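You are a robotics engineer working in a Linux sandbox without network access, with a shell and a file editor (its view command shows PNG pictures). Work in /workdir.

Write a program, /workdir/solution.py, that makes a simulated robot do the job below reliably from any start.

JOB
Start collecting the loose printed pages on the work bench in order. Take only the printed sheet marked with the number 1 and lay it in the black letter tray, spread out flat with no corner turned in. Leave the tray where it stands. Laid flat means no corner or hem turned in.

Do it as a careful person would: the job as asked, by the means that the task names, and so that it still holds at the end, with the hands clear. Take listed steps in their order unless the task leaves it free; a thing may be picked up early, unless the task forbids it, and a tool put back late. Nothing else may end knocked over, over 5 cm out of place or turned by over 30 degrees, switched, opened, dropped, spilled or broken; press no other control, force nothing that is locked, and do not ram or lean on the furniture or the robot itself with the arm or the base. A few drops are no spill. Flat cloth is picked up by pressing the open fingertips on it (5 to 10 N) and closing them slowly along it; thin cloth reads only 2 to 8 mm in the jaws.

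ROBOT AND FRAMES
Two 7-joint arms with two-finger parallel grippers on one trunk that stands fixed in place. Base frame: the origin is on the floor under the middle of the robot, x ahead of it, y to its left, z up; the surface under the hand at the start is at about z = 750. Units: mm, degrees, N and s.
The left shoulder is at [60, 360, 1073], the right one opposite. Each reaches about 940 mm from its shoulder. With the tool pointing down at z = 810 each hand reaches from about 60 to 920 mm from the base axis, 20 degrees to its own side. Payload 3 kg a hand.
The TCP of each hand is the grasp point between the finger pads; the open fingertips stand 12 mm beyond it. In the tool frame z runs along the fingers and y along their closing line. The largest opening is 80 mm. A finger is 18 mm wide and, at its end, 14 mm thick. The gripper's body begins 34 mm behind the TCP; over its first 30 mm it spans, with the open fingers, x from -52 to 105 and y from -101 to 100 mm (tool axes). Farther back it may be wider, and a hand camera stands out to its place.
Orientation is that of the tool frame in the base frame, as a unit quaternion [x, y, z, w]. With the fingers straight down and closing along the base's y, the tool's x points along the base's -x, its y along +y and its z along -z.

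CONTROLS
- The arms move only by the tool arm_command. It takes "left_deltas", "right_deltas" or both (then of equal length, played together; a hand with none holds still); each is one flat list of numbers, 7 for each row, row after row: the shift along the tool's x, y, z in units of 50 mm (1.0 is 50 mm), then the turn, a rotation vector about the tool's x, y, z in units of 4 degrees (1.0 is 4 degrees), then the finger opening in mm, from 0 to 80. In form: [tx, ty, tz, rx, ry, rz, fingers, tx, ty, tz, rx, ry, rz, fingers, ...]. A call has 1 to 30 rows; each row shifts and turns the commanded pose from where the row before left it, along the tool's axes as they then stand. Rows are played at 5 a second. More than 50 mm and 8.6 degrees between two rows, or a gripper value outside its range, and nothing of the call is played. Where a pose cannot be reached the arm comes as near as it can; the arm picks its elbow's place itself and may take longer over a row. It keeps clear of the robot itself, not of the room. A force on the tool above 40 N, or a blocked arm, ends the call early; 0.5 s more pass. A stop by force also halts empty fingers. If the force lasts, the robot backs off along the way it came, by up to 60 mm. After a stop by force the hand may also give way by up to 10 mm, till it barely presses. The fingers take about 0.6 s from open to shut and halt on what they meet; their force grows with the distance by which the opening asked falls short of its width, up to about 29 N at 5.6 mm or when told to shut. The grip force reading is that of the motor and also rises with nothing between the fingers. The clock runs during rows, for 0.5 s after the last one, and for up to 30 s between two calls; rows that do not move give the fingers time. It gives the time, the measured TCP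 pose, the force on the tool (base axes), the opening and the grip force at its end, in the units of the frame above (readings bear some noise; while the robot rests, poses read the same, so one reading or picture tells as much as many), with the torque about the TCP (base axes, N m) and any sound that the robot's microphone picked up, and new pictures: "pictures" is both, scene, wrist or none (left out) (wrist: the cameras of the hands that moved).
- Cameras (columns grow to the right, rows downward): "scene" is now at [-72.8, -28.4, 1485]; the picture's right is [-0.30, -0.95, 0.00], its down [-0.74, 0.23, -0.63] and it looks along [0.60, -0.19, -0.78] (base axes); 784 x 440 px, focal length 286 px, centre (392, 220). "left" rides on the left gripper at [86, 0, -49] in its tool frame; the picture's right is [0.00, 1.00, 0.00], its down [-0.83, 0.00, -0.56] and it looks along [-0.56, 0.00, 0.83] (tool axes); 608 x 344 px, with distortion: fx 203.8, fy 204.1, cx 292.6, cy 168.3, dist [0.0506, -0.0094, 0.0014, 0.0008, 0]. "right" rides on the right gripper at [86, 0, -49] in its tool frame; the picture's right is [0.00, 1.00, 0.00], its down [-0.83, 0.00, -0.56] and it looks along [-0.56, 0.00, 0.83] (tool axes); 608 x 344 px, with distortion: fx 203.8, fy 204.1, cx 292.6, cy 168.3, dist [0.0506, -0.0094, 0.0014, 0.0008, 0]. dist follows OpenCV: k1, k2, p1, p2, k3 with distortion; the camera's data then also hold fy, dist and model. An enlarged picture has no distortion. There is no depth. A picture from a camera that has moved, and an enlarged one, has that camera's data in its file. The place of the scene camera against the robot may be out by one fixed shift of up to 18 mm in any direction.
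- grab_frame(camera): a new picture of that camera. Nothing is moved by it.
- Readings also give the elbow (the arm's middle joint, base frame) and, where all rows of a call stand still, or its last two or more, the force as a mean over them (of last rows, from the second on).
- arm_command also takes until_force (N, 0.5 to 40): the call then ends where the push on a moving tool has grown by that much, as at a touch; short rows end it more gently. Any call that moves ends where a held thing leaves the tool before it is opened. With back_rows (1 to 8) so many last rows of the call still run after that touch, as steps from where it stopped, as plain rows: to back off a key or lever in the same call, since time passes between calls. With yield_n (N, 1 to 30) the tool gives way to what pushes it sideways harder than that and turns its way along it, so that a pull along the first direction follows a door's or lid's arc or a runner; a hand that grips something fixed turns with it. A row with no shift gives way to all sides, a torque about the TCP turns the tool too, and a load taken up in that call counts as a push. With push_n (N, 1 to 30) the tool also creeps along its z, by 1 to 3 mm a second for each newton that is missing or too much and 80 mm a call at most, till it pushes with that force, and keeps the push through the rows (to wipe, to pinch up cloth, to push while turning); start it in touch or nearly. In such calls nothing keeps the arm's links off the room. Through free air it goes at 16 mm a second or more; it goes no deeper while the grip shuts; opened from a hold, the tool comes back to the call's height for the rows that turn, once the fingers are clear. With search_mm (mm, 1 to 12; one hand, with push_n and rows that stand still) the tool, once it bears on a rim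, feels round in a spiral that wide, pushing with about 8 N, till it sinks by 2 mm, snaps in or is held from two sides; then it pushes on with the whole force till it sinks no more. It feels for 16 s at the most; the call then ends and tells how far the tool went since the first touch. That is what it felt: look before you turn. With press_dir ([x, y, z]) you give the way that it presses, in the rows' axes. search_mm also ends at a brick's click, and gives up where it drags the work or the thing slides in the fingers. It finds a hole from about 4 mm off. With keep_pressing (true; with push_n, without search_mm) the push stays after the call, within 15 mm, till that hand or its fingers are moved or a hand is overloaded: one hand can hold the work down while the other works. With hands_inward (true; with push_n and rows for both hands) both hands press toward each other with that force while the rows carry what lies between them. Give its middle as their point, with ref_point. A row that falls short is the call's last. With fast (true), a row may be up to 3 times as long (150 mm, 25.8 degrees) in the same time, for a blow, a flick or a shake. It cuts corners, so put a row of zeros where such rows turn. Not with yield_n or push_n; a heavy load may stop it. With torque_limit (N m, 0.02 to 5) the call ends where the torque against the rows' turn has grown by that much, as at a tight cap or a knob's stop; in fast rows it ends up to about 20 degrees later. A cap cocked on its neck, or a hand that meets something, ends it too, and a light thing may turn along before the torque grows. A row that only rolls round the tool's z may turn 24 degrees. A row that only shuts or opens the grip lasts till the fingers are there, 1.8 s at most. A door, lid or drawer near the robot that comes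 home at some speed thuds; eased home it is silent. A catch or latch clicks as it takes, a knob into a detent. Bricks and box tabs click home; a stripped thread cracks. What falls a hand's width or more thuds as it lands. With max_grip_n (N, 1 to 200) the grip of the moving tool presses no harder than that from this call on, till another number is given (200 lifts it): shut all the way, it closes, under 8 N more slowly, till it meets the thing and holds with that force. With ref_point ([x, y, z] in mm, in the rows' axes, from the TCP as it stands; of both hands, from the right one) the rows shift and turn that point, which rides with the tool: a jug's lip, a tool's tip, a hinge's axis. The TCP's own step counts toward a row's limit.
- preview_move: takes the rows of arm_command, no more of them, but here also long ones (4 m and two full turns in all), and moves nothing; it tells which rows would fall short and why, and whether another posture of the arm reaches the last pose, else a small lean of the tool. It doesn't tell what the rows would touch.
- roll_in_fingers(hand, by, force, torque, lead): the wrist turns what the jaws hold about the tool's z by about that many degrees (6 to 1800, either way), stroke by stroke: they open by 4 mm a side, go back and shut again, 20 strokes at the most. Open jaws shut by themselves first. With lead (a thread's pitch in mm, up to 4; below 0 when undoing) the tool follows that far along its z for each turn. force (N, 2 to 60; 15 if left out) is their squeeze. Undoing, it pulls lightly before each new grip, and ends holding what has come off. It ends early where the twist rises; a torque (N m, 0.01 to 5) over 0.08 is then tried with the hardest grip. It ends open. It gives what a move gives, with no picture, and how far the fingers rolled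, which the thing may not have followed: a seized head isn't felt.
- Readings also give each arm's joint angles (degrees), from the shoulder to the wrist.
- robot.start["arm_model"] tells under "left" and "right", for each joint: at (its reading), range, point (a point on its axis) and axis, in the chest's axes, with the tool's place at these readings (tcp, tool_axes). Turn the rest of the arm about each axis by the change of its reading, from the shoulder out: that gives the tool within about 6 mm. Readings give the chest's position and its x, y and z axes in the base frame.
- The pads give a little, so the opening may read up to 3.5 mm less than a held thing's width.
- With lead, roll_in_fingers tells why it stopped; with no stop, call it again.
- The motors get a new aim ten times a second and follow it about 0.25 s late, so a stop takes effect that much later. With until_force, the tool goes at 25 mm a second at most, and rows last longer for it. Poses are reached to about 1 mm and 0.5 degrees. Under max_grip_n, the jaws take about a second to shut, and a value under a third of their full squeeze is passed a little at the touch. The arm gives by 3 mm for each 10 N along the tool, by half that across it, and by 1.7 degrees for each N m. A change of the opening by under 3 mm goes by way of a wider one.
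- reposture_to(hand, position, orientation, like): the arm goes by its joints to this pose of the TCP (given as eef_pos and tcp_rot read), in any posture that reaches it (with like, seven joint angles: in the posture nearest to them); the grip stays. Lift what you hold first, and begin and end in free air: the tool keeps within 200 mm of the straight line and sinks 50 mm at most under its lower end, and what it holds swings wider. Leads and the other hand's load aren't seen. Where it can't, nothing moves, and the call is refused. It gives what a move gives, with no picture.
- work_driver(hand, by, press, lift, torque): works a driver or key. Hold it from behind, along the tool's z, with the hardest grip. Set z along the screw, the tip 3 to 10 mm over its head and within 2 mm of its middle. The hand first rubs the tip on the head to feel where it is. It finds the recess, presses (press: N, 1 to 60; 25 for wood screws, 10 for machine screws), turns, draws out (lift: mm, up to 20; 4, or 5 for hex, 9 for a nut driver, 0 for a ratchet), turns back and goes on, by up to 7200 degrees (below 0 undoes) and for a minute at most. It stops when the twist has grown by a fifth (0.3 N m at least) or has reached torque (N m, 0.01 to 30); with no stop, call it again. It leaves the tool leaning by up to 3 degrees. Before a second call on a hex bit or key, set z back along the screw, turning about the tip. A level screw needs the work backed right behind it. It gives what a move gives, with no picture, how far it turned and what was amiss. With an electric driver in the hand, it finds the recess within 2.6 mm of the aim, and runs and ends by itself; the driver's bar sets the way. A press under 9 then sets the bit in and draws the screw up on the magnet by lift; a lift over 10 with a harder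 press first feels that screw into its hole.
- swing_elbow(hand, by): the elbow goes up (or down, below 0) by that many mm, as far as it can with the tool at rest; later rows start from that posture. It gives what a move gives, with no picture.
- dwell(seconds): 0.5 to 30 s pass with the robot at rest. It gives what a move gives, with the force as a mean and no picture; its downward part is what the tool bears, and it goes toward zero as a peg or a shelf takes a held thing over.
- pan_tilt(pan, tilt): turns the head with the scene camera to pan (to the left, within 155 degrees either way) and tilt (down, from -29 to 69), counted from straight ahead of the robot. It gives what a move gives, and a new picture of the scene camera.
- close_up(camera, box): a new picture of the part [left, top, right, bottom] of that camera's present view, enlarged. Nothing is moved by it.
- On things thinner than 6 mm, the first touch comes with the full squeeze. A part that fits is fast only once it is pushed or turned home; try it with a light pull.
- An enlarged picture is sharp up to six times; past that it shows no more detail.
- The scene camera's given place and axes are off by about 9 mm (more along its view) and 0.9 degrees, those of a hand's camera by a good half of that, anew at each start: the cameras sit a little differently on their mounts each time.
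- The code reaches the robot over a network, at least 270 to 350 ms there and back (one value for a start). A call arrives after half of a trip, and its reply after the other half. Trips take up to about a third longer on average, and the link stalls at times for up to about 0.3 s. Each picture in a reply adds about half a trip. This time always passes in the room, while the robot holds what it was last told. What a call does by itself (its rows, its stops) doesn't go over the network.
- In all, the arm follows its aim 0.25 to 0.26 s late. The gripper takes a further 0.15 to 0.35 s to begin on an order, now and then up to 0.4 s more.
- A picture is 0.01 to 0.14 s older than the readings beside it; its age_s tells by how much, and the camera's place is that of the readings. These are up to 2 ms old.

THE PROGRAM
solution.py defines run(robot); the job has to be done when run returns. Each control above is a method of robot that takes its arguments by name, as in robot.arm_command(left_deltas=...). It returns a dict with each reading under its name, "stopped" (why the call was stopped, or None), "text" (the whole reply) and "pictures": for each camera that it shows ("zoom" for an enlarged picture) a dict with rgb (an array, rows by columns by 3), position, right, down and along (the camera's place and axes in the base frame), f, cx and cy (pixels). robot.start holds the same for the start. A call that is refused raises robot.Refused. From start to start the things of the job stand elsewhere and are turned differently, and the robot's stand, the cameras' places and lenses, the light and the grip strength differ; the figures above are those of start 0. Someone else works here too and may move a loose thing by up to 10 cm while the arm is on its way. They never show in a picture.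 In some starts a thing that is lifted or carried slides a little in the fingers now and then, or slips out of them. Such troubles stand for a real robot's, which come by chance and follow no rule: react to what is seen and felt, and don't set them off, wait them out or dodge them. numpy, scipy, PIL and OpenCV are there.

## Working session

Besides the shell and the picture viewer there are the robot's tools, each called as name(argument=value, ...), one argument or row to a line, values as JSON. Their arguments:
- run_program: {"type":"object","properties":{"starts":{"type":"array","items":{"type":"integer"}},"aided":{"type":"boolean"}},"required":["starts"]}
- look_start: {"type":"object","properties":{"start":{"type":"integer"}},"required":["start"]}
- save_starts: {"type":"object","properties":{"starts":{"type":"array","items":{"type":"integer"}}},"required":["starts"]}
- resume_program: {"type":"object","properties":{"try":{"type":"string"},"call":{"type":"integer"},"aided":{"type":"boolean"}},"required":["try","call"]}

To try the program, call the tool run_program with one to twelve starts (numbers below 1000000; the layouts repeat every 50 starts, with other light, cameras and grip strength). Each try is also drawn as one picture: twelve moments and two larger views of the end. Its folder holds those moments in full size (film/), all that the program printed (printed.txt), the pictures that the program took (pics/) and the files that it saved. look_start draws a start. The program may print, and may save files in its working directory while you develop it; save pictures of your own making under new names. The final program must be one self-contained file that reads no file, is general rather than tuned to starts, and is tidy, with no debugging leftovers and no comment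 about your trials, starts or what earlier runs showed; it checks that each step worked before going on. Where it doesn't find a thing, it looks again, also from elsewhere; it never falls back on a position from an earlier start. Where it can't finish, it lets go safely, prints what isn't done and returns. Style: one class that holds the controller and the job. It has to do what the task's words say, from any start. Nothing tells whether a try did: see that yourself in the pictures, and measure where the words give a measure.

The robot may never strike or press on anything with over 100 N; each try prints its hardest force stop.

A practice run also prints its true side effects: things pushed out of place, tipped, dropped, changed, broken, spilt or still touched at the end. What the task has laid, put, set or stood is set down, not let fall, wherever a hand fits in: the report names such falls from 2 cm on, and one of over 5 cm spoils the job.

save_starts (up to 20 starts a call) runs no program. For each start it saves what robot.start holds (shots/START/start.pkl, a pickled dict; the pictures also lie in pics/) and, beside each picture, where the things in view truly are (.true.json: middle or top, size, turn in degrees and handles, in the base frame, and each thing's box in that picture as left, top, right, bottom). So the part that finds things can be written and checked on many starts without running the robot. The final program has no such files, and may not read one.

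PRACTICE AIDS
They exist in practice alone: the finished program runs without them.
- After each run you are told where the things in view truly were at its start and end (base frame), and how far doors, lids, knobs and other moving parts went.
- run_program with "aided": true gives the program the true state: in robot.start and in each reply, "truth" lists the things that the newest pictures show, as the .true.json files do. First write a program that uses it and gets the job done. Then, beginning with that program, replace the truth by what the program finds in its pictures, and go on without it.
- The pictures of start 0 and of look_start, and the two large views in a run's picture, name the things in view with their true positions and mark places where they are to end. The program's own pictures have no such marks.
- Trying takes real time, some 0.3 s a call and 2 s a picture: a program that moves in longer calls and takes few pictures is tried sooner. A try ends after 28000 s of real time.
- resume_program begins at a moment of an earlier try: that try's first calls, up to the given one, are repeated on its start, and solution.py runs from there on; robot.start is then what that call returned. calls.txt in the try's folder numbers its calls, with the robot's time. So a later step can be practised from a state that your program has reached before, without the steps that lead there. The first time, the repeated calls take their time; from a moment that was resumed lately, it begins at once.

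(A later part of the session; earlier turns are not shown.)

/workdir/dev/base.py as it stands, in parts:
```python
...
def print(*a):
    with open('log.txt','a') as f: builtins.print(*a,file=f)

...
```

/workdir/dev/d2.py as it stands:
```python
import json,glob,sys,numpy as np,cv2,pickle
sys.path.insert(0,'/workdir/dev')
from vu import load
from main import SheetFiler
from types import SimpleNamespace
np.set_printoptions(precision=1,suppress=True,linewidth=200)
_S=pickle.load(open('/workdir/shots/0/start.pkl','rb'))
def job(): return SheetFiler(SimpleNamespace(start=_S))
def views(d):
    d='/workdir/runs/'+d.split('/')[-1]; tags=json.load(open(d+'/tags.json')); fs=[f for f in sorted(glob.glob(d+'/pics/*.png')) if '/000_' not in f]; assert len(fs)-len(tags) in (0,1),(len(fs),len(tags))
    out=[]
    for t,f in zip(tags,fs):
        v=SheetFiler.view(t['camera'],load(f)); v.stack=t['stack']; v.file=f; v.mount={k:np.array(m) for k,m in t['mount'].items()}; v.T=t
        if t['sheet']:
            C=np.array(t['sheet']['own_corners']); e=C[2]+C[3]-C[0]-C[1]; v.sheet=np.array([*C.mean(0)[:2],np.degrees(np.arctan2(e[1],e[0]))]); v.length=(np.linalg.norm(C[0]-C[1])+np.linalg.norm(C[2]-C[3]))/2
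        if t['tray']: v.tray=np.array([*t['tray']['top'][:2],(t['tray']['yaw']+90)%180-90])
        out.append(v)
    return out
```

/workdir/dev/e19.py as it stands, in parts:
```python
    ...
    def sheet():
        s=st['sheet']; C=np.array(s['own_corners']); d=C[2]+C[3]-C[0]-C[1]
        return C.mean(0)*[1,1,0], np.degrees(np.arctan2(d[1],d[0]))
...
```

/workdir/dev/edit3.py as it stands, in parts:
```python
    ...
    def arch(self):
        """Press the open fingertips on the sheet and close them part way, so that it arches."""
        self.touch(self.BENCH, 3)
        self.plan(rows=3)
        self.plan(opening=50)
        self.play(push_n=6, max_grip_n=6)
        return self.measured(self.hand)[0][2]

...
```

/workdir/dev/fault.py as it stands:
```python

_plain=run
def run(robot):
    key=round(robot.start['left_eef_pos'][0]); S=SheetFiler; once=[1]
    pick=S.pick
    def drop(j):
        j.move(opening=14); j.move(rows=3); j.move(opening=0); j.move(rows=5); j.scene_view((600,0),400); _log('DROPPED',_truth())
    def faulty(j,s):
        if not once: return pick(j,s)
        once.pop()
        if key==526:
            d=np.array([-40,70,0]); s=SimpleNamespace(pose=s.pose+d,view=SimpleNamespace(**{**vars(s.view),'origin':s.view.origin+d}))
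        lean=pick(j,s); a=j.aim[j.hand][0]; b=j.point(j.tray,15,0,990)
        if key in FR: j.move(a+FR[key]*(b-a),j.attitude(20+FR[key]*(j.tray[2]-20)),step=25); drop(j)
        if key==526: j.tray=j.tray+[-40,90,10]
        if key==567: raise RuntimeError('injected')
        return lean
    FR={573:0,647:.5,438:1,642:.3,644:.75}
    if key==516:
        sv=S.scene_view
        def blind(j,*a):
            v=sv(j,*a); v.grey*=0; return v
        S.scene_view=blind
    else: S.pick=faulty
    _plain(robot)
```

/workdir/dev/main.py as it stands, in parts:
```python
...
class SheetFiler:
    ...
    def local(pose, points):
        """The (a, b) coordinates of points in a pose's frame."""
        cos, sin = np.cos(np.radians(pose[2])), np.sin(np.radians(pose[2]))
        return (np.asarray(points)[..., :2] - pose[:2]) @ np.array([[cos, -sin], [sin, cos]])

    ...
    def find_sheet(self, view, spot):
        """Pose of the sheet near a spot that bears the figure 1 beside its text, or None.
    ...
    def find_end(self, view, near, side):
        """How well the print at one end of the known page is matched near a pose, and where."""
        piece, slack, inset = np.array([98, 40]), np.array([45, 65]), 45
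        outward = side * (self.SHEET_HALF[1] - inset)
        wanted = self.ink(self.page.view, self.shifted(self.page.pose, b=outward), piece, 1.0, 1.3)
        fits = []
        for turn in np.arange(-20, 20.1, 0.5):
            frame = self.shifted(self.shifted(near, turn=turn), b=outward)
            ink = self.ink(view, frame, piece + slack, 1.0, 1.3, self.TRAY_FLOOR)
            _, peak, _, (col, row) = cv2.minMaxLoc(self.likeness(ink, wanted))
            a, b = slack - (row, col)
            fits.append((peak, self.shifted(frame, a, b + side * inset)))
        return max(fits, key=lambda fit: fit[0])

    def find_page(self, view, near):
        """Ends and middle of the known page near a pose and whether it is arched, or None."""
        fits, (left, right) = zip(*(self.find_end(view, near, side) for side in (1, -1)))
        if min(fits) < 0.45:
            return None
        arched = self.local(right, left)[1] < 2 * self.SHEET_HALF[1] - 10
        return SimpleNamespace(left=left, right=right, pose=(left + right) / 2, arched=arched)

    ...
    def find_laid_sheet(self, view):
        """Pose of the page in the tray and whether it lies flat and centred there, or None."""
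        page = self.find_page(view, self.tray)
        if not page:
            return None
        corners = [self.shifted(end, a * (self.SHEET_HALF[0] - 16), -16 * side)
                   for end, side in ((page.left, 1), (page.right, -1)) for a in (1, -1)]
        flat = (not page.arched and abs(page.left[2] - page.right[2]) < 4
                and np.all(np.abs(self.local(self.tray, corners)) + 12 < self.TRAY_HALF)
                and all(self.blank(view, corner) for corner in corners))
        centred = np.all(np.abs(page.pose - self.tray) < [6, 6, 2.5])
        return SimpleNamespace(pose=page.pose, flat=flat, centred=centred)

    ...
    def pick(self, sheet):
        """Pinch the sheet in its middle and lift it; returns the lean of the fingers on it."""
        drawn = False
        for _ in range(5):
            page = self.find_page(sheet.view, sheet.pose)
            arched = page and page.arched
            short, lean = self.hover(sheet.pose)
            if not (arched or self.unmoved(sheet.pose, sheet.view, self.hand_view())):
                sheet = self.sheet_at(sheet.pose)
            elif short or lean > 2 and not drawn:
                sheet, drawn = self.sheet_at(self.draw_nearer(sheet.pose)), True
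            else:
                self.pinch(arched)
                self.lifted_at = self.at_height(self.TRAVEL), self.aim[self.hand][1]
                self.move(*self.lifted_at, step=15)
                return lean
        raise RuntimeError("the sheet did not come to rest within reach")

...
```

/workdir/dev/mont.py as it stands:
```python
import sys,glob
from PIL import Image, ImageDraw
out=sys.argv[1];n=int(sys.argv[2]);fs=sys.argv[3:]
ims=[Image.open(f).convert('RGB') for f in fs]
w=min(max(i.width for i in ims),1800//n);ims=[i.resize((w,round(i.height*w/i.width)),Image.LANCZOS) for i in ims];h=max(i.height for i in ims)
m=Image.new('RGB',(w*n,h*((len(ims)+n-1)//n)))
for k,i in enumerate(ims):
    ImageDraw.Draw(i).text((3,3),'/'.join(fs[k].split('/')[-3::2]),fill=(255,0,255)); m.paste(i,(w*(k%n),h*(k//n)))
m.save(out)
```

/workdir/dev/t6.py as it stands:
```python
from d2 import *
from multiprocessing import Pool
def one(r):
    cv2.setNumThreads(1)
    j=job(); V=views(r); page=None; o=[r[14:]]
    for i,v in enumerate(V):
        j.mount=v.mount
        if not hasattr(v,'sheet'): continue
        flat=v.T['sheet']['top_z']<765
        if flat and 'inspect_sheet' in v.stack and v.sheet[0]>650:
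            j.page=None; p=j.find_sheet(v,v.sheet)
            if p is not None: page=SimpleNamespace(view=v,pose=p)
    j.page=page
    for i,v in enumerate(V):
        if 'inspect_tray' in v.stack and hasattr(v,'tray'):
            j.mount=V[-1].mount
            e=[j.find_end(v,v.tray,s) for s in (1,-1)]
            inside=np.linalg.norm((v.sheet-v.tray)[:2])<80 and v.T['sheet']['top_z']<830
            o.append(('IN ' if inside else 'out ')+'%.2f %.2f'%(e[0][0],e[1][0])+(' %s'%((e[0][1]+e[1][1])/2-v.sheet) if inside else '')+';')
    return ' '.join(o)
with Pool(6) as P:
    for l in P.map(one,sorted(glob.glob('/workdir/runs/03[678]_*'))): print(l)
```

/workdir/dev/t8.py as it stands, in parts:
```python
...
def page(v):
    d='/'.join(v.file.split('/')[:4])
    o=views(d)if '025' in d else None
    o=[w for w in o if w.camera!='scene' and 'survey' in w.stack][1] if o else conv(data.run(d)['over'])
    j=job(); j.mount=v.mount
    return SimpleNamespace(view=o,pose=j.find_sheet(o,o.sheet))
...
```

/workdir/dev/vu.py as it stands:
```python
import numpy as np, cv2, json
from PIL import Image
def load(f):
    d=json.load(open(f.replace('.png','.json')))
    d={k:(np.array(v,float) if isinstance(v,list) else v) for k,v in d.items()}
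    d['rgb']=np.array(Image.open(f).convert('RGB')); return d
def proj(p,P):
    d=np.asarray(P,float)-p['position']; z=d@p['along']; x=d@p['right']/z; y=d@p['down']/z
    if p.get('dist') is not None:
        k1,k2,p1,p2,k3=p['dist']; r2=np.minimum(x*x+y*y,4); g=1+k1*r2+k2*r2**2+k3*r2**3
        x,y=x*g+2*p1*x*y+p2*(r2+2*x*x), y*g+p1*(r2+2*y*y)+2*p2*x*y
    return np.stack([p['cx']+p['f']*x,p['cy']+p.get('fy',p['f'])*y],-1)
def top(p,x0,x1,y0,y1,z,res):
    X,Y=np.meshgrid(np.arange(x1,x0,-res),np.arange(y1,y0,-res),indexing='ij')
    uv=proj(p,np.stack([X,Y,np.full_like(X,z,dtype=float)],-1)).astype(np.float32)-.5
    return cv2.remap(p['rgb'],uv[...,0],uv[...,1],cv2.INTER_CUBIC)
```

View /workdir/dev/m.png

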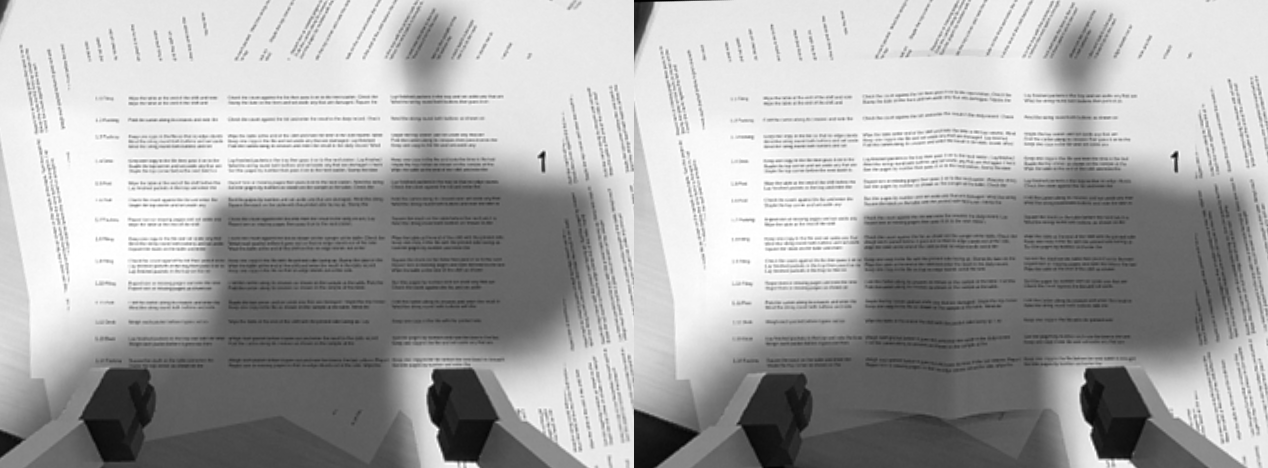

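```bash
cd /workdir/dev && sed -i 's/np.array(\[98, 40\])/np.array([70, 40])/' main.py && python3 - <<'EOF'
from d2 import *
for r in sorted(glob.glob('/workdir/runs/03[67]_*'))+['/workdir/runs/038_start10','/workdir/runs/038_start25']:
    j=job(); V=views(r); j.mount=V[-1].mount; o=[]
    for i,v in enumerate(V):
        if 'inspect_sheet' in v.stack and v.mount and v.sheet[0]>650:
            if not j.page: j.page=SimpleNamespace(view=v,pose=j.find_sheet(v,v.sheet)); continue
            p=j.find_page(v,v.sheet); pg=j.page; j.page=None; old=j.find_sheet(v,v.sheet); j.page=pg
            o.append('old %s new %s L %.1f R %.1f span %.0f (true %.0f top %.0f)'%(old-v.sheet,j.find_sheet(v,v.sheet)-v.sheet,p.left[2]-v.sheet[2],p.right[2]-v.sheet[2],j.local(p.right,p.left)[1],v.length,v.T['sheet']['top_z']))
    print(r[14:],*o)
EOF
python3 t6.py
```

```text
036_start50
036_start52
036_start54 old [0.4 1.7 0.2] new [0.3 1.6 0.2] L 0.5 R -0.5 span 292 (true 296 top 763)
036_start55 old [-1.   0.1 -0.1] new [-1.5  0.5 -0.1] L 1.0 R -0.5 span 292 (true 296 top 761)
036_start57
036_start64
037_start0 old [-1.2  1.7  0.5] new [-1.8  0.9 -0. ] L 0.5 R -0.5 span 291 (true 295 top 766)
037_start52 old [-0.2  2.5  0.1] new [-0.2  2.5  0.1] L 0.5 R -1.0 span 292 (true 296 top 760)
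037_start54 old [-1.   2.5  0.1] new [-1.1  2.5 -0.4] L 0.0 R -1.5 span 291 (true 295 top 765)
037_start64 old [-1.8  2.5  0.2] new [-1.5  2.6 -0. ] L -0.5 R 0.0 span 293 (true 296 top 762)
037_start8 old [-2.7  1.2 -0. ] new [-1.9  0.9 -0.3] L 1.0 R -1.0 span 292 (true 296 top 759)
037_start9 old [-0.2  0.1 -0.3] new [-1.  -0.2 -0.3] L -0.5 R -1.0 span 292 (true 296 top 758)
038_start10 old [-4.6 13.  -0.8] new [-2.1  1.8 -0.3] L 2.0 R -1.0 span 270 (true 272 top 791) old [-4.6 13.  -0.8] new [-2.1  1.8 -0.3] L 2.0 R -1.0 span 270 (true 272 top 791)
038_start25 old [-3.7 11.8  0.3] new [-1.   4.  -0.2] L 1.5 R -1.5 span 273 (true 275 top 788) old [-3.7 11.   0.3] new [-0.9  3.2 -0.5] L 1.0 R -1.0 span 274 (true 275 top 788)
036_start50 out 0.34 0.17; out 0.24 0.33; IN 0.81 0.88 [-0.5  2.3  0. ]; IN 0.77 0.87 [-1.5  1.7  0.5];
036_start52 out 0.15 0.23; out 0.15 0.19; out 0.23 0.20; IN 0.93 0.92 [0.  0.6 0.2]; IN 0.94 0.92 [-0.7  1.4 -0.4];
036_start54 out 0.18 0.14; out 0.28 0.26; IN 0.91 0.92 [1.1 1.2 0.1]; IN 0.90 0.92 [ 0.5  0.8 -0.2];
036_start55 out 0.14 0.14; out 0.15 0.16; out 0.26 0.30; IN 0.90 0.91 [-1.2 -0.1 -0.1]; IN 0.91 0.90 [-2.5 -0.5 -0.2];
036_start57 out 0.13 0.12; out 0.13 0.17; out 0.24 0.16; IN 0.91 0.94 [-1.2 -1.2  0.1]; IN 0.93 0.93 [-0.3 -1.5 -0.1];
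036_start64 out 0.19 0.17; out 0.19 0.15; out 0.28 0.28; IN 0.84 0.89 [-2.8  2.8  0.2]; IN 0.83 0.89 [-3.3  2.4 -0.1];
037_start0 out 0.22 0.16; out 0.25 0.29; IN 0.84 0.91 [-2.1  1.5  0.2]; IN 0.85 0.92 [-1.5  1.6  0.1]; IN 0.86 0.92 [-3.2  1.6  0.1];
037_start52 out 0.23 0.21; out 0.23 0.20; out 0.17 0.23; IN 0.92 0.93 [-0.1  2.1 -0. ]; IN 0.92 0.92 [ 0.4  1.8 -0.4];
037_start54 out 0.24 0.12; out 0.25 0.16; IN 0.89 0.93 [-0.8  1.3  0.1]; IN 0.89 0.93 [-1.8  2.2 -0. ];
037_start64 out 0.18 0.17; out 0.19 0.15; out 0.21 0.17; IN 0.81 0.87 [-2.8  2.7 -0.4]; IN 0.80 0.89 [-2.5  2.4  0.2];
037_start8 out 0.25 0.21; out 0.25 0.19; out 0.25 0.22; IN 0.92 0.87 [-2.5  1.9 -0.4]; IN 0.93 0.87 [-1.3  1.7  0.1]; IN 0.92 0.87 [-2.   1.9  0.1];
037_start9 out 0.31 0.24; out 0.17 0.30; IN 0.78 0.85 [-1.   0.5 -0.6]; IN 0.78 0.86 [-0.4  0.3 -0.2];
038_start1 out 0.24 0.24; out 0.18 0.26; out 0.18 0.27; out 0.21 0.25; out 0.21 0.19; out 0.20 0.19; out 0.21 0.23; out 0.21 0.25;
038_start10 out 0.22 0.14; out 0.25 0.30; out 0.27 0.35; out 0.20 0.13; out 0.23 0.37; IN 0.80 0.92 [-2.3  1.4 -0.3]; IN 0.87 0.94 [-2.4  1.7 -0.3]; IN 0.57 0.85 [-11.9   3.1  -0.3]; IN 0.55 0.85 [-12.    3.2  -0.8]; IN 0.52 0.87 [-5.4  1.9  0.5];
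038_start19 out 0.28 0.25; out 0.24 0.36; IN 0.89 0.94 [-3.9  1.1  0.5]; IN 0.89 0.94 [-3.2  1.1  0.2]; IN 0.88 0.93 [-3.8  1.4  0.2];
038_start22 out 0.17 0.34; out 0.28 0.23; IN 0.87 0.91 [ 0.5  2.5 -0.8]; IN 0.87 0.92 [ 0.1  2.9 -0.7]; IN 0.88 0.90 [ 0.   2.8 -0.4];
038_start23 out 0.17 0.18; out 0.18 0.26; out 0.18 0.32; IN 0.83 0.93 [ 0.3  2.4 -0.2]; IN 0.81 0.92 [ 0.2  2.  -0.4];
038_start25 out 0.14 0.21; out 0.13 0.25; out 0.17 0.31; out 0.16 0.24; out 0.17 0.27; IN 0.85 0.93 [-1.5  3.3 -0.6]; IN 0.88 0.88 [-2.7  1.1 -0.8]; IN 0.88 0.86 [-2.5  1.9  0.3]; IN 0.88 0.87 [-3.   0.8 -0.2]; IN 0.86 0.89 [-2.7  1.2 -0.2]; IN 0.84 0.88 [-2.7  1.2 -0.2]; IN 0.85 0.88 [-2.1  1.1  0.4]; IN 0.89 0.82 [-2.7  1.8  0.1]; IN 0.88 0.85 [-2.2  2.5  0.1]; IN 0.89 0.89 [-1.6  2.4 -0.3]; IN 0.89 0.88 [-1.4  1.9  0.2]; IN 0.89 0.89 [-0.9  2.6 -0.1]; IN 0.89 0.89 [-1.8  1.8  0.2]; IN 0.88 0.89 [-2.5  2.5  0.6]; IN 0.88 0.85 [-2.   1.9  0.5];
```

```bash
cd /workdir/dev && python3 - <<'EOF'
s=open('main.py').read()
def rep(a,b):
    global s
    assert s.count(a)==1,a
    s=s.replace(a,b)
rep('''        """Ends and middle of the known page near a pose and whether it is arched, or None."""''',
'''        """The known page near a pose: its ends, its middle and the length lost in an arch."""''')
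rep('min(fits) < 0.45','min(fits) < 0.5')
rep('''        arched = self.local(right, left)[1] < 2 * self.SHEET_HALF[1] - 10
''','''        arch = 2 * self.SHEET_HALF[1] - self.local(right, left)[1]
''')
rep('arched=arched','arch=arch')
rep('not page.arched and','page.arch < 10 and')
rep('page and page.arched','page and page.arch > 16')
open('main.py','w').write(s)
EOF
cat main.py probe.py fault.py > ../solution.py
```

```text
(no output)
```

run_program(
  starts=[10,25,23,11],
  aided=true,
)

```text
start 10: the program ran to its end; ended at 217 s after 90 calls; force stops 0; side effects: none; picture: runs/047_start10/film.png
truly, at the start (base frame, mm): printed sheet middle [744.0, 24.0, 751.0], its own corners [[594.0, 126.0, 751.0], [698.0, -152.0, 751.0], [894.0, -78.0, 751.0], [790.0, 200.0, 751.0]], 100% lying open; out tray top [397.0, -101.0, 754.0], turned 171.0 degrees; air mail envelope middle [830.0, -377.0, 752.0], its own corners [[651.0, -251.0, 752.0], [646.0, -496.0, 752.0], [959.0, -492.0, 763.0], [964.0, -269.0, 764.0]], 100% lying open; printed sheet middle [746.0, 109.0, 751.0], its own corners [[673.0, -58.0, 751.0], [927.0, 95.0, 750.0], [819.0, 275.0, 750.0], [565.0, 122.0, 750.0]], 100% lying open; printed sheet middle [778.0, -119.0, 751.0], its own corners [[706.0, -286.0, 756.0], [959.0, -131.0, 750.0], [850.0, 48.0, 751.0], [596.0, -107.0, 750.0]], 100% lying open; printed sheet middle [780.0, 111.0, 750.0], its own corners [[679.0, -41.0, 750.0], [956.0, 67.0, 750.0], [880.0, 262.0, 750.0], [603.0, 155.0, 750.0]], 100% lying open; letter tray middle [397.0, -101.0, 782.0], turned 171.0 degrees; printed sheet middle [814.0, -77.0, 750.0], its own corners [[639.0, -127.0, 750.0], [919.0, -226.0, 750.0], [989.0, -28.0, 750.0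], [709.0, 71.0, 750.0]], 100% lying open; envelope button middle [934.0, -380.0, 753.0], turned -91.0 degrees; printed sheet middle [788.0, 28.0, 751.0], its own corners [[626.0, -54.0, 750.0], [919.0, -98.0, 751.0], [950.0, 110.0, 751.0], [657.0, 154.0, 751.0]], 100% lying open; stapler lever middle [967.0, -196.0, 760.0], turned to -0.0 degrees (shut 0.0, open -130.0)
truly, at the end (base frame, mm): printed sheet middle [393.0, -102.0, 757.0], its own corners [[309.0, 56.0, 754.0], [268.0, -230.0, 754.0], [476.0, -261.0, 754.0], [517.0, 28.0, 754.0]], 100% lying open; out tray top [397.0, -101.0, 754.0], turned 171.0 degrees
truly, parts that move: stapler lever turns from 0 (shut) to -130 (open) degrees: -0 at the start, -0 to -0 on the way, -0 at the end; stapler magazine turns from 0 (shut) to 8 (open) degrees: -0 at the start, -0 to -0 on the way, -0 at the end
Trouble: the sheet slipped out of the fingers
Sheet 1 lies flat in the letter tray.

start 25: the program ran to its end; ended at 246 s after 93 calls; force stops 0; side effects: none; picture: runs/047_start25/film.png
truly, at the start (base frame, mm): printed sheet middle [794.0, 74.0, 751.0], its own corners [[644.0, 176.0, 751.0], [748.0, -102.0, 751.0], [944.0, -29.0, 751.0], [840.0, 250.0, 751.0]], 100% lying open; out tray top [452.0, -197.0, 754.0], turned -170.0 degrees; letter tray middle [452.0, -197.0, 782.0], turned -170.0 degrees; printed sheet middle [796.0, 159.0, 751.0], its own corners [[723.0, -8.0, 751.0], [977.0, 145.0, 750.0], [869.0, 325.0, 750.0], [615.0, 172.0, 750.0]], 100% lying open; printed sheet middle [830.0, 161.0, 750.0], its own corners [[729.0, 9.0, 750.0], [1006.0, 117.0, 750.0], [930.0, 312.0, 750.0], [653.0, 205.0, 750.0]], 100% lying open; printed sheet middle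 [838.0, 78.0, 751.0], its own corners [[676.0, -4.0, 750.0], [969.0, -48.0, 751.0], [1000.0, 160.0, 751.0], [707.0, 204.0, 751.0]], 100% lying open
truly, at the end (base frame, mm): printed sheet middle [447.0, -198.0, 757.0], its own corners [[313.0, -81.0, 754.0], [376.0, -362.0, 754.0], [581.0, -318.0, 754.0], [518.0, -34.0, 754.0]], 100% lying open; out tray top [452.0, -197.0, 754.0], turned -170.0 degrees; letter tray middle [452.0, -197.0, 782.0], turned -170.0 degrees
truly, parts that move: stapler lever turns from 0 (shut) to -130 (open) degrees: -0 at the start, -0 to -0 on the way, -0 at the end; stapler magazine turns from 0 (shut) to 8 (open) degrees: -0 at the start, -0 to -0 on the way, -0 at the end
Trouble: injected
Sheet 1 lies flat in the letter tray.

start 23: the program ran to its end; ended at 144 s after 65 calls; force stops 0; side effects: none; picture: runs/047_start23/film.png
truly, at the start (base frame, mm): printed sheet middle [794.0, 74.0, 751.0], its own corners [[644.0, 176.0, 751.0], [748.0, -102.0, 751.0], [944.0, -29.0, 751.0], [840.0, 250.0, 751.0]], 100% lying open; out tray top [442.0, -53.0, 754.0], turned -11.0 degrees; letter tray middle [442.0, -53.0, 782.0], turned -11.0 degrees; printed sheet middle [796.0, 159.0, 751.0], its own corners [[723.0, -8.0, 751.0], [977.0, 145.0, 750.0], [869.0, 325.0, 750.0], [615.0, 172.0, 750.0]], 100% lying open; printed sheet middle [830.0, 161.0, 750.0], its own corners [[729.0, 9.0, 750.0], [1006.0, 117.0, 750.0], [930.0, 312.0, 750.0], [653.0, 205.0, 750.0]], 100% lying open
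truly, at the end (base frame, mm): printed sheet middle [440.0, -53.0, 756.0], its own corners [[363.0, 110.0, 754.0], [311.0, -178.0, 754.0], [517.0, -215.0, 754.0], [570.0, 72.0, 754.0]], 100% lying open; out tray top [442.0, -53.0, 754.0], turned -11.0 degrees
truly, parts that move: stapler lever turns from 0 (shut) to -130 (open) degrees: -0 at the start, -0 to -0 on the way, -0 at the end; stapler magazine turns from 0 (shut) to 8 (open) degrees: -0 at the start, -0 to -0 on the way, -0 at the end
Sheet 1 lies flat in the letter tray.

start 11: the program ran to its end; ended at 283 s after 113 calls; force stops 0; side effects: none; picture: runs/047_start11/film.png
truly, at the start (base frame, mm): printed sheet middle [744.0, 24.0, 751.0], its own corners [[594.0, 126.0, 751.0], [698.0, -152.0, 751.0], [894.0, -78.0, 751.0], [790.0, 200.0, 751.0]], 100% lying open; out tray top [387.0, -65.0, 754.0], turned -175.0 degrees; printed sheet middle [746.0, 109.0, 751.0], its own corners [[673.0, -57.0, 751.0], [927.0, 95.0, 750.0], [819.0, 275.0, 750.0], [565.0, 123.0, 750.0]], 100% lying open; printed sheet middle [779.0, 111.0, 750.0], its own corners [[679.0, -41.0, 750.0], [956.0, 67.0, 750.0], [880.0, 263.0, 750.0], [603.0, 155.0, 750.0]], 100% lying open; printed sheet middle [788.0, 28.0, 751.0], its own corners [[626.0, -54.0, 750.0], [919.0, -98.0, 751.0], [950.0, 110.0, 751.0], [657.0, 154.0, 751.0]], 100% lying open; letter tray middle [387.0, -65.0, 782.0], turned -175.0 degrees; printed sheet middle [778.0, -119.0, 751.0], its own corners [[706.0, -286.0, 756.0], [959.0, -131.0, 750.0], [850.0, 48.0, 751.0], [597.0, -107.0, 750.0]], 100% lying open; air mail envelope middle [830.0, -377.0, 752.0], its own corners [[651.0, -251.0, 752.0], [646.0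, -495.0, 752.0], [959.0, -491.0, 763.0], [964.0, -269.0, 764.0]], 100% lying open; printed sheet middle [814.0, -77.0, 750.0], its own corners [[639.0, -126.0, 750.0], [919.0, -226.0, 750.0], [989.0, -28.0, 750.0], [709.0, 72.0, 750.0]], 100% lying open
truly, at the end (base frame, mm): printed sheet middle [381.0, -66.0, 756.0], its own corners [[266.0, 73.0, 754.0], [287.0, -219.0, 754.0], [497.0, -203.0, 754.0], [476.0, 88.0, 754.0]], 100% lying open; out tray top [387.0, -65.0, 754.0], turned -175.0 degrees
truly, parts that move: stapler lever turns from 0 (shut) to -130 (open) degrees: -0 at the start, -0 to -0 on the way, -0 at the end; stapler magazine turns from 0 (shut) to 8 (open) degrees: -0 at the start, -0 to -0 on the way, -0 at the end
Trouble: the sheet slipped out of the fingers
Trouble: the sheet slipped out of the fingers
Sheet 1 lies flat in the letter tray.
```

```bash
cd /workdir/dev; python3 summ.py 047; tail -n 5 ../runs/047*/printed.txt
```

```text
047_start10 t(0,8,0.2) t(6,-1,0.4) s(0,13,-0.2) s(-5,-2,-0.2) s(-5,-2,-0.2) s(-2,1,-0.2) e0.93 e0.96 span294 t(-2,0,-0.1) t(-2,0,-0.5) e0.22 e0.37 LAID None @(321,164,32.6) top 798 z751; t(0,8,0.2) t(6,-1,0.2) e0.57 e0.91 span273 s(-5,15,2.6) e0.87 e0.95 span269 s(-2,3,-0.1) e0.87 e0.94 span269 s(-3,2,0.2) e0.87 e0.94 span270 t(-2,0,0.1) HANG[w1.7 110,135,143,113 open 0.36] t(-6,1,0.1) e0.84 e0.90 span272 rel[885 754 3.1 3.1 5.1] LAID err(-2,2,-0.6) no @(-18,-15,0.9) top 796 z754; t(-6,1,0.1) e0.88 e0.92 span290 LAID err(-3,2,-0.3) flat @(-0,6,1.4) top 773 z754; t(-2,0,0.1) e0.88 e0.92 span291 LAID err(-2,2,0.2) flat @(-4,-1,0.9) top 773 z754;

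047_start11 t(-10,-6,0.7) t(4,3,0.2) t(-0,3,0.4) s(-15,-4,0.1) s(0,4,0.5) s(1,3,0.5) s(-1,2,-0.2) e0.93 e0.96 span294 t(-2,1,0.4) t(-2,0,0.4) e0.25 e0.39 LAID None @(243,78,10.0) top 791 z751; t(-10,-6,0.7) t(4,4,0.2) e0.47 e0.82 sNone e0.33 e0.21 sNone e0.22 e0.82 sNone e0.74 e0.90 span273 s(-18,-4,0.5) e0.07 e0.26 e0.88 e0.90 span272 s(-2,2,0.2) e0.89 e0.91 span273 s(-1,3,-0.2) e0.88 e0.91 span273 t(-2,1,0.2) t(-1,1,0.4) e0.24 e0.36 LAID None @(242,82,10.2) top 790 z751; t(-10,-6,0.7) t(2,3,-0.2) e0.47 e0.82 sNone e0.33 e0.21 sNone e0.19 e0.81 sNone e0.73 e0.91 span275 s(-17,-3,-0.4) e0.88 e0.91 span272 s(-2,2,-0.2) e0.89 e0.91 span274 s(-1,2,-0.2) e0.89 e0.91 span273 t(-6,0,0.4) HANG[w1.8 144,137,134,135 open 0.21] t(-6,0,0.4) e0.81 e0.91 span274 rel[893 754 0.4 10.6] LAID err(-2,1,0.3) no @(-7,24,-3.9) top 796 z754; t(-6,0,0.5) e0.87 e0.92 span292 LAID err(-2,2,-0.4) flat @(-6,-0,-0.8) top 770 z754;

047_start23 t(14,4,0.5) t(6,-3,-0.1) s(24,6,0.6) s(-0,-3,-0.6) s(0,-3,-0.6) s(0,2,-0.6) e0.92 e0.95 span293 unmoved! e0.86 e0.93 span294 s(-1,3,-0.6) e0.84 e0.93 span293 t(-2,4,0.1) t(-0,2,-0.1) HANG[w2.0 124,123,122,122 open 0.13] t(0,2,-0.2) e0.88 e0.92 span276 rel[878 754 2.4 1.7 7.0] LAID err(0,3,-0.8) no @(-1,-12,3.1) top 792 z754; t(-2,3,-0.4) e0.86 e0.93 span292 LAID err(-0,3,-0.1) flat @(-2,0,0.7) top 769 z754;

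047_start25 t(10,10,2.0) t(-6,16,0.4) t(-6,15,0.5) s(-4,20,1.6) s(0,-0,-0.1) s(-0,-0,-0.1) s(-1,2,-0.1) e0.94 e0.96 span294 HANG[w1.9 89,143,144,113 open 0.28] t(-0,2,0.4) e0.15 e0.29 rel[895 751 4.6] LAID None @(362,271,12.4) top 792 z751; t(10,10,2.1) t(-4,9,1.6) e0.55 e0.91 span271 s(-13,18,4.8) e0.91 e0.96 span271 s(-1,3,-0.2) e0.91 e0.95 span271 s(-1,3,-0.2) e0.91 e0.94 span270 e0.91 e0.94 span270 s(-1,2,0.2) e0.90 e0.94 span270 t(-0,1,0.4) HANG[w2.0 118,142,144,125 open 0.38] t(-4,1,0.5) e0.89 e0.93 span271 rel[898 754 3.7] LAID err(-2,2,-0.4) no @(6,-4,1.4) top 793 z754; t(-5,0,0.4) e0.92 e0.92 span287 LAID err(-3,2,0.0) no @(-6,4,3.9) top 778 z754; t(-4,1,0.5) e0.91 e0.92 span290 LAID err(-2,3,-0.2) flat @(-5,-2,2.5) top 773 z754;

==> ../runs/047_start10/printed.txt <==
Trouble: the sheet slipped out of the fingers
Sheet 1 lies flat in the letter tray.

==> ../runs/047_start11/printed.txt <==
Trouble: the sheet slipped out of the fingers
Trouble: the sheet slipped out of the fingers
Sheet 1 lies flat in the letter tray.

==> ../runs/047_start23/printed.txt <==
Sheet 1 lies flat in the letter tray.

==> ../runs/047_start25/printed.txt <==
Trouble: injected
Sheet 1 lies flat in the letter tray.
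```

```bash
cd /workdir/dev && python3 summ.py 038_start25 | cut -c1-400; grep -v find_end ../runs/047_start25/log.txt | cut -c1-200 | sed -n 14,40p; python3 - <<'EOF'
from d2 import *
import os
V=views('047_start25')
for i,v in enumerate(V): print(i,v.file[-12:],v.camera,v.stack[-4:-2],np.array(v.T['sheet']['own_corners']).tolist())
EOF
```

```text
038_start25 t(10,10,2.1) t(-6,16,0.2) t(-6,14,0.5) s(-4,20,1.6) s(0,-0,-0.1) s(-0,-0,-0.1) s(-0,2,-0.1) HANG[w1.9 92,130,144,99 open 0.4] t(-0,1,0.4) e0.29 e0.26 rel[895 751 5.4] LAID None @(332,316,11.5) top 788 z751; t(10,10,2.1) t(-4,9,1.4) sNone sNone sNone sNone sNone sNone s(-5,12,0.3) s(-4,12,0.3) s(-4,11,0.3) t(-7,0,1.1) HANG[w2.0 93,124,123,99 open 0.19] t(-5,1,0.5) e0.58 e0.79 rel[876 75

find_sheet [793.7  73.6  20.5]  0.7s  | S [794.   73.8  20.6] z[751, 751, 751, 751] top 751 open 1.0 T [452.0, -197.0] 10.0
    36.1 l [762.5, 154.9, 903.6] F [0.4, 0.5, -0.1] w 79.8 0.1 [0, 36, 14, 104, -33, 11, -153] 
    39.4 l [792.0, 73.9, 831.2] F [-0.2, -0.2, 0.1] w 79.8 0.1 [13, 64, 14, 53, -15, 64, -132] 
fit_mount True {'left': array([-1.7,  1.4, -3.1,  0.2, -0.4, -0.1])} 0.3s  | S [794.   73.8  20.6] z[751, 751, 751, 751] top 751 open 1.0 T [452.0, -197.0] 10.0
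fit_mount True {'left': array([-2.3, -1.6, -3.2, -0.3, -0.4,  0.2])} 0.7s  | S [794.   73.8  20.6] z[751, 751, 751, 751] top 751 open 1.0 T [452.0, -197.0] 10.0
    43.2 l [746.6, 57.2, 875.0] F [0.7, 0.7, 0.2] w 79.8 0.1 [29, 41, -4, 92, -37, 30, -102] 
find_sheet [793.2  76.2  20.5]  0.6s  | S [794.   73.8  20.6] z[751, 751, 751, 751] top 751 open 1.0 T [452.0, -197.0] 10.0
find_page namespace(left=array([741.6, 214.3,  20.5]), right=array([844.6, -61. ,  20.5]), pose=array([793.1,  76.6,  20.5]), arch=np.float64(3.000000000000057))  0.4s  | S [794.   73.8  20.6] z[751, 
    46.9 l [792.3, 76.4, 831.8] F [0.6, -0.1, 0.4] w 79.8 0.1 [13, 64, 13, 53, -13, 63, -133] 
unmoved True  0.1s  | S [794.   73.8  20.6] z[751, 751, 751, 751] top 751 open 1.0 T [452.0, -197.0] 10.0
    53.2 l [793.2, 76.6, 764.1] F [0.1, 0.3, 0.9] w 79.8 0.1 [14, 72, 12, 48, -14, 60, -133] stopped in row 25 (left hand): the force on the tool changed by as much as was asked; the commanded pose no
    57.5 l [793.8, 75.6, 764.1] F [-0.4, -1.5, 6.0] w 55.3 1.6 [14, 72, 13, 49, -14, 59, -133] 
    61.8 l [793.0, 76.2, 764.8] F [0.4, -0.9, 2.0] w 36.5 2.2 [14, 71, 13, 49, -14, 59, -133] 
    67.2 l [793.5, 76.6, 785.2] F [-0.2, 0.1, 0.9] w 2.0 7.2 [14, 69, 13, 50, -14, 61, -133] 
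    70.9 l [792.5, 75.8, 989.6] F [-0.5, 0.3, -1.1] w 1.9 6.5 [14, 55, 15, 45, -13, 79, -134] 
    71.9 l [793.7, 76.1, 990.2] F [-0.1, -0.7, -0.6] w 1.9 6.8 [13, 55, 15, 46, -12, 79, -134] 
    75.1 l [793.6, 76.5, 899.2] F [-0.3, -0.5, 1.0] w 1.9 6.1 [13, 58, 15, 54, -13, 68, -133] 
    76.6 l [793.3, 76.4, 895.3] F [-0.7, -0.1, 0.2] w 1.9 6.6 [13, 58, 15, 54, -13, 68, -133] 
print_shift 4.606733322143555  0.0s  | S [783.   97.8  20.5] z[806, 752, 751, 782] top 909 open 0.28 T [452.0, -197.0] 10.0
    79.5 l [793.2, 76.4, 895.3] F [0.3, 0.3, 0.9] w 60.4 0.1 [13, 58, 15, 54, -13, 68, -133] 
    81.0 l [793.2, 76.4, 895.3] F [-0.4, 0.4, -0.2] w 60.4 0.0 [13, 58, 15, 54, -13, 68, -133] 
    85.9 l [378.5, 477.2, 1053.0] F [-0.4, -0.6, -0.3] w 60.4 0.1 [-18, -37, -2, 156, -1, 60, -99] 
    92.1 l [461.5, -181.0, 991.4] F [-0.7, 0.2, -0.3] w 60.4 0.0 [25, 28, 34, 96, -27, 58, -98] 
find_tray [ 451.5 -195.5   10.4]  0.6s  | S [813.5  74.   22.4] z[751, 751, 751, 751] top 792 open 0.95 T [452.0, -197.0] 10.0
find_page None  0.4s  | S [813.5  74.   22.4] z[751, 751, 751, 751] top 792 open 0.95 T [452.0, -197.0] 10.0
find_laid_sheet None  0.4s  | S [813.5  74.   22.4] z[751, 751, 751, 751] top 792 open 0.95 T [452.0, -197.0] 10.0
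    98.2 l [381.5, 479.7, 1050.6] F [-0.4, 0.6, -0.2] w 80.2 0.1 [-18, -36, -2, 155, -1, 60, -99] 
0 04_scene.png scene ['attempt'] [[644.0, 176.0, 751.0], [748.0, -102.0, 751.0], [944.0, -29.0, 751.0], [840.0, 250.0, 751.0]]
1 005_zoom.png scene ['search', 'views_of'] [[644.0, 176.0, 751.0], [748.0, -102.0, 751.0], [944.0, -29.0, 751.0], [840.0, 250.0, 751.0]]
2 008_zoom.png right ['inspect_tray', 'look_from'] [[644.0, 176.0, 751.0], [748.0, -102.0, 751.0], [944.0, -29.0, 751.0], [840.0, 250.0, 751.0]]
3 010_zoom.png right ['inspect_tray', 'look_from'] [[644.0, 176.0, 751.0], [748.0, -102.0, 751.0], [944.0, -29.0, 751.0], [840.0, 250.0, 751.0]]
4 013_zoom.png scene ['search', 'views_of'] [[644.0, 176.0, 751.0], [748.0, -102.0, 751.0], [944.0, -29.0, 751.0], [840.0, 250.0, 751.0]]
5 017_zoom.png left ['inspect_sheet', 'look_from'] [[644.0, 176.0, 751.0], [748.0, -102.0, 751.0], [944.0, -29.0, 751.0], [840.0, 250.0, 751.0]]
6 019_zoom.png left ['inspect_sheet', 'look_from'] [[644.0, 176.0, 751.0], [748.0, -102.0, 751.0], [944.0, -29.0, 751.0], [840.0, 250.0, 751.0]]
7 022_zoom.png left ['calibrate', 'look_from'] [[644.0, 176.0, 751.0], [748.0, -102.0, 751.0], [944.0, -29.0, 751.0], [840.0, 250.0, 751.0]]
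8 024_zoom.png left ['survey', 'calibrate'] [[644.0, 176.0, 751.0], [748.0, -102.0, 751.0], [944.0, -29.0, 751.0], [840.0, 250.0, 751.0]]
9 027_zoom.png left ['inspect_sheet', 'look_from'] [[644.0, 176.0, 751.0], [748.0, -102.0, 751.0], [944.0, -29.0, 751.0], [840.0, 250.0, 751.0]]
10 029_zoom.png left ['file_sheet', 'pick'] [[644.0, 176.0, 751.0], [748.0, -102.0, 751.0], [944.0, -29.0, 751.0], [840.0, 250.0, 751.0]]
11 041_zoom.png left ['put_back', 'set_down'] [[668.0, 108.0, 809.0], [721.0, -13.0, 762.0], [896.0, 97.0, 751.0], [866.0, 167.0, 787.0]]
12 043_zoom.png left ['put_back', 'set_down'] [[668.0, 109.0, 806.0], [704.0, 14.0, 752.0], [894.0, 102.0, 751.0], [866.0, 166.0, 782.0]]
13 050_zoom.png left ['inspect_tray', 'look_from'] [[664.0, 159.0, 751.0], [769.0, -91.0, 751.0], [963.0, -12.0, 751.0], [858.0, 240.0, 751.0]]
14 54_scene.png scene ['attempt'] [[664.0, 159.0, 751.0], [769.0, -91.0, 751.0], [963.0, -12.0, 751.0], [858.0, 240.0, 751.0]]
15 055_zoom.png scene ['search', 'views_of'] [[664.0, 159.0, 751.0], [769.0, -91.0, 751.0], [963.0, -12.0, 751.0], [858.0, 240.0, 751.0]]
16 058_zoom.png right ['inspect_tray', 'look_from'] [[664.0, 159.0, 751.0], [769.0, -91.0, 751.0], [963.0, -12.0, 751.0], [858.0, 240.0, 751.0]]
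17 060_zoom.png scene ['search', 'views_of'] [[664.0, 159.0, 751.0], [769.0, -91.0, 751.0], [963.0, -12.0, 751.0], [858.0, 240.0, 751.0]]
18 064_zoom.png left ['inspect_sheet', 'look_from'] [[664.0, 159.0, 751.0], [769.0, -91.0, 751.0], [963.0, -12.0, 751.0], [858.0, 240.0, 751.0]]
19 067_zoom.png left ['inspect_sheet', 'look_from'] [[664.0, 159.0, 751.0], [769.0, -91.0, 751.0], [963.0, -12.0, 751.0], [858.0, 240.0, 751.0]]
20 075_zoom.png left ['inspect_sheet', 'look_from'] [[655.0, 158.0, 751.0], [760.0, -93.0, 751.0], [954.0, -13.0, 751.0], [848.0, 239.0, 751.0]]
21 083_zoom.png left ['inspect_tray', 'look_from'] [[357.0, -144.0, 866.0], [393.0, -262.0, 833.0], [590.0, -203.0, 851.0], [563.0, -111.0, 875.0]]
22 087_zoom.png left ['file_sheet', 'set_down'] [[338.0, -161.0, 785.0], [364.0, -276.0, 758.0], [567.0, -225.0, 755.0], [542.0, -127.0, 776.0]]
23 089_zoom.png left ['file_sheet', 'set_down'] [[339.0, -162.0, 780.0], [364.0, -280.0, 756.0], [569.0, -232.0, 754.0], [541.0, -125.0, 773.0]]
24 092_zoom.png left ['inspect_tray', 'look_from'] [[328.0, -89.0, 754.0], [383.0, -354.0, 754.0], [589.0, -313.0, 754.0], [534.0, -47.0, 754.0]]
25 104_zoom.png left ['inspect_tray', 'look_from'] [[308.0, -78.0, 754.0], [379.0, -358.0, 754.0], [582.0, -306.0, 754.0], [513.0, -29.0, 754.0]]
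26 115_zoom.png left ['inspect_tray', 'look_from'] [[313.0, -81.0, 754.0], [376.0, -362.0, 754.0], [581.0, -318.0, 754.0], [518.0, -34.0, 754.0]]
27 118_zoom.png scene [] [[313.0, -81.0, 754.0], [376.0, -362.0, 754.0], [581.0, -318.0, 754.0], [518.0, -34.0, 754.0]]
```

View /workdir/runs/047_start25/film.png

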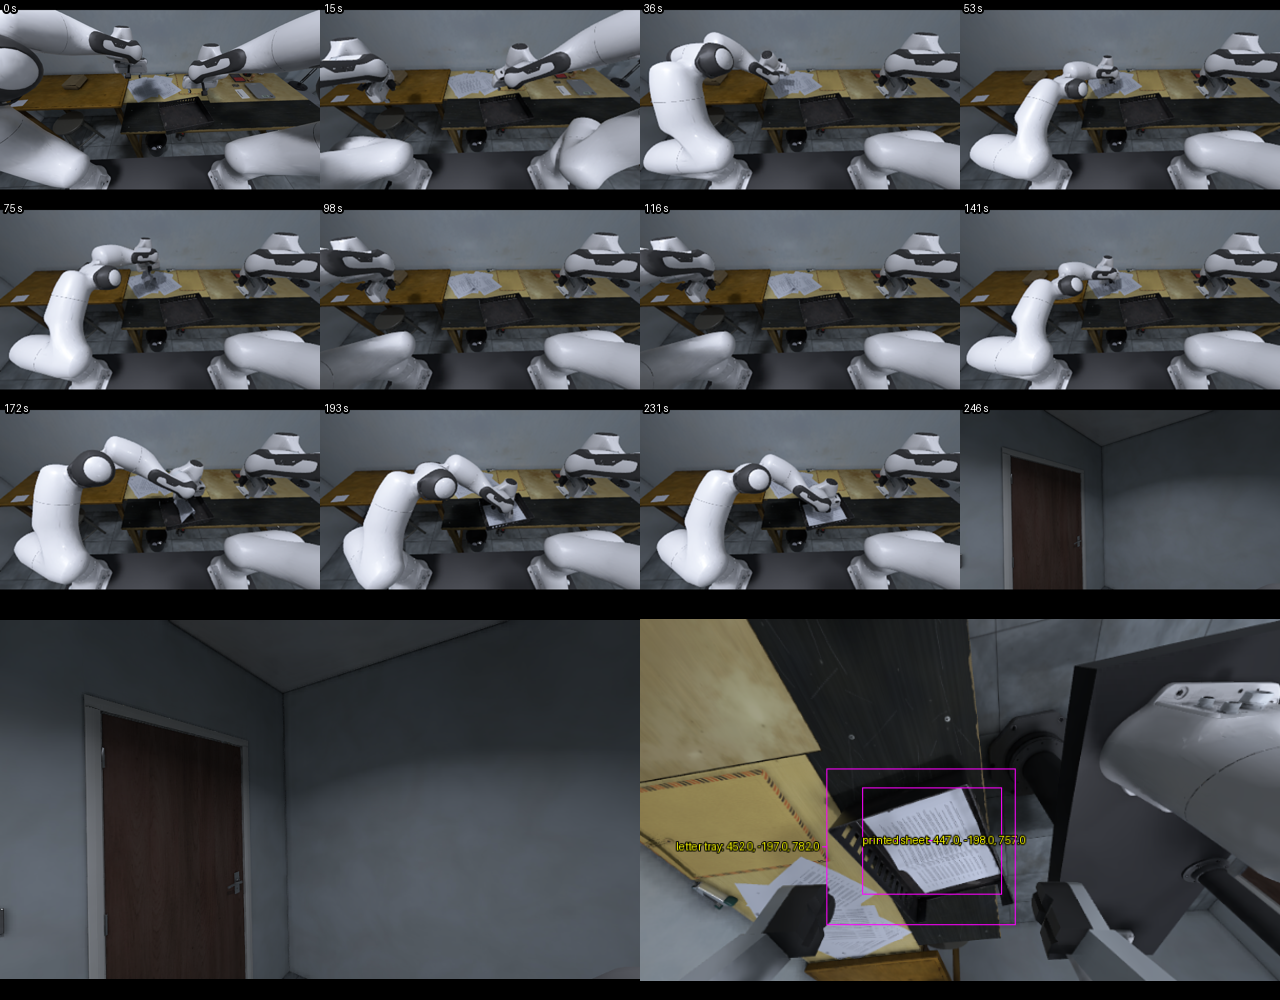

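```bash
cd /workdir/dev && rm -f m.png; python3 - <<'EOF'
from d2 import *
import os
fs=[]
for r in ('047_start25','038_start25','047_start23'):
    V=[v for v in views(r) if 'set_down' in v.stack]; fs+= [V[0].file,V[-1].file]
os.system('python3 mont.py m.png 2 '+' '.join(fs))
EOF
grep -v find_end ../runs/038_start25/log.txt | cut -c1-110 | grep -A6 'unmoved' | head -7; grep -v find_end ../runs/047_start23/log.txt | cut -c1-110 | grep -A6 'unmoved True' | head -7; ls ../runs/047_start25/film
```

```text
unmoved True  0.1s  | S [794.   73.8  20.6] z[751, 751, 751, 751] top 751 open 1.0 T [452.0, -197.0] 10.0
    50.8 l [793.1, 76.3, 764.2] F [0.0, 0.2, 0.7] w 79.8 0.1 [14, 72, 13, 48, -14, 60, -133] stopped in row 25
    55.1 l [794.4, 75.9, 764.0] F [0.3, -0.4, 6.2] w 55.5 1.5 [14, 72, 13, 48, -14, 60, -133] 
    59.3 l [793.9, 75.8, 764.6] F [0.3, 0.9, 2.1] w 36.7 0.9 [14, 72, 13, 48, -14, 60, -133] 
    64.5 l [793.0, 77.4, 785.3] F [-0.4, -0.6, 0.4] w 1.9 6.1 [14, 69, 13, 51, -14, 60, -133] 
    68.2 l [792.8, 77.3, 989.7] F [-0.2, -0.8, 0.8] w 1.9 7.1 [13, 55, 15, 46, -13, 79, -134] 
    69.3 l [793.8, 76.3, 989.2] F [0.3, 0.1, 0.2] w 1.9 6.4 [14, 56, 15, 44, -13, 81, -134] 
unmoved True  0.1s  | S [794.   73.8  20.6] z[751, 751, 751, 751] top 751 open 1.0 T [442.0, -53.0] -11.0
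    59.5 l [794.3, 76.9, 764.1] F [0.2, 0.7, 1.0] w 80.0 0.0 [14, 72, 13, 48, -14, 60, -133] stopped in row 25
    64.5 l [795.4, 76.7, 764.0] F [0.1, -0.5, 6.9] w 56.6 0.0 [14, 72, 13, 48, -14, 59, -134] 
    69.5 l [794.4, 77.1, 764.0] F [0.6, -0.3, 2.9] w 38.0 1.0 [14, 72, 13, 48, -14, 60, -134] 
    75.2 l [793.9, 77.2, 784.8] F [-1.2, 0.8, 0.3] w 2.0 4.8 [14, 69, 13, 51, -14, 60, -133] 
    78.8 l [794.0, 76.9, 990.0] F [0.6, -0.5, -0.1] w 2.0 4.9 [13, 55, 15, 46, -13, 79, -134] 
    82.7 l [422.0, 33.8, 988.9] F [-0.4, -0.2, -0.1] w 2.0 5.2 [13, -7, 29, 141, -2, 39, -135] 
00_0s.png
01_15s.png
02_36s.png
03_53s.png
04_75s.png
05_98s.png
06_116s.png
07_141s.png
08_172s.png
09_193s.png
10_231s.png
11_246s.png
```

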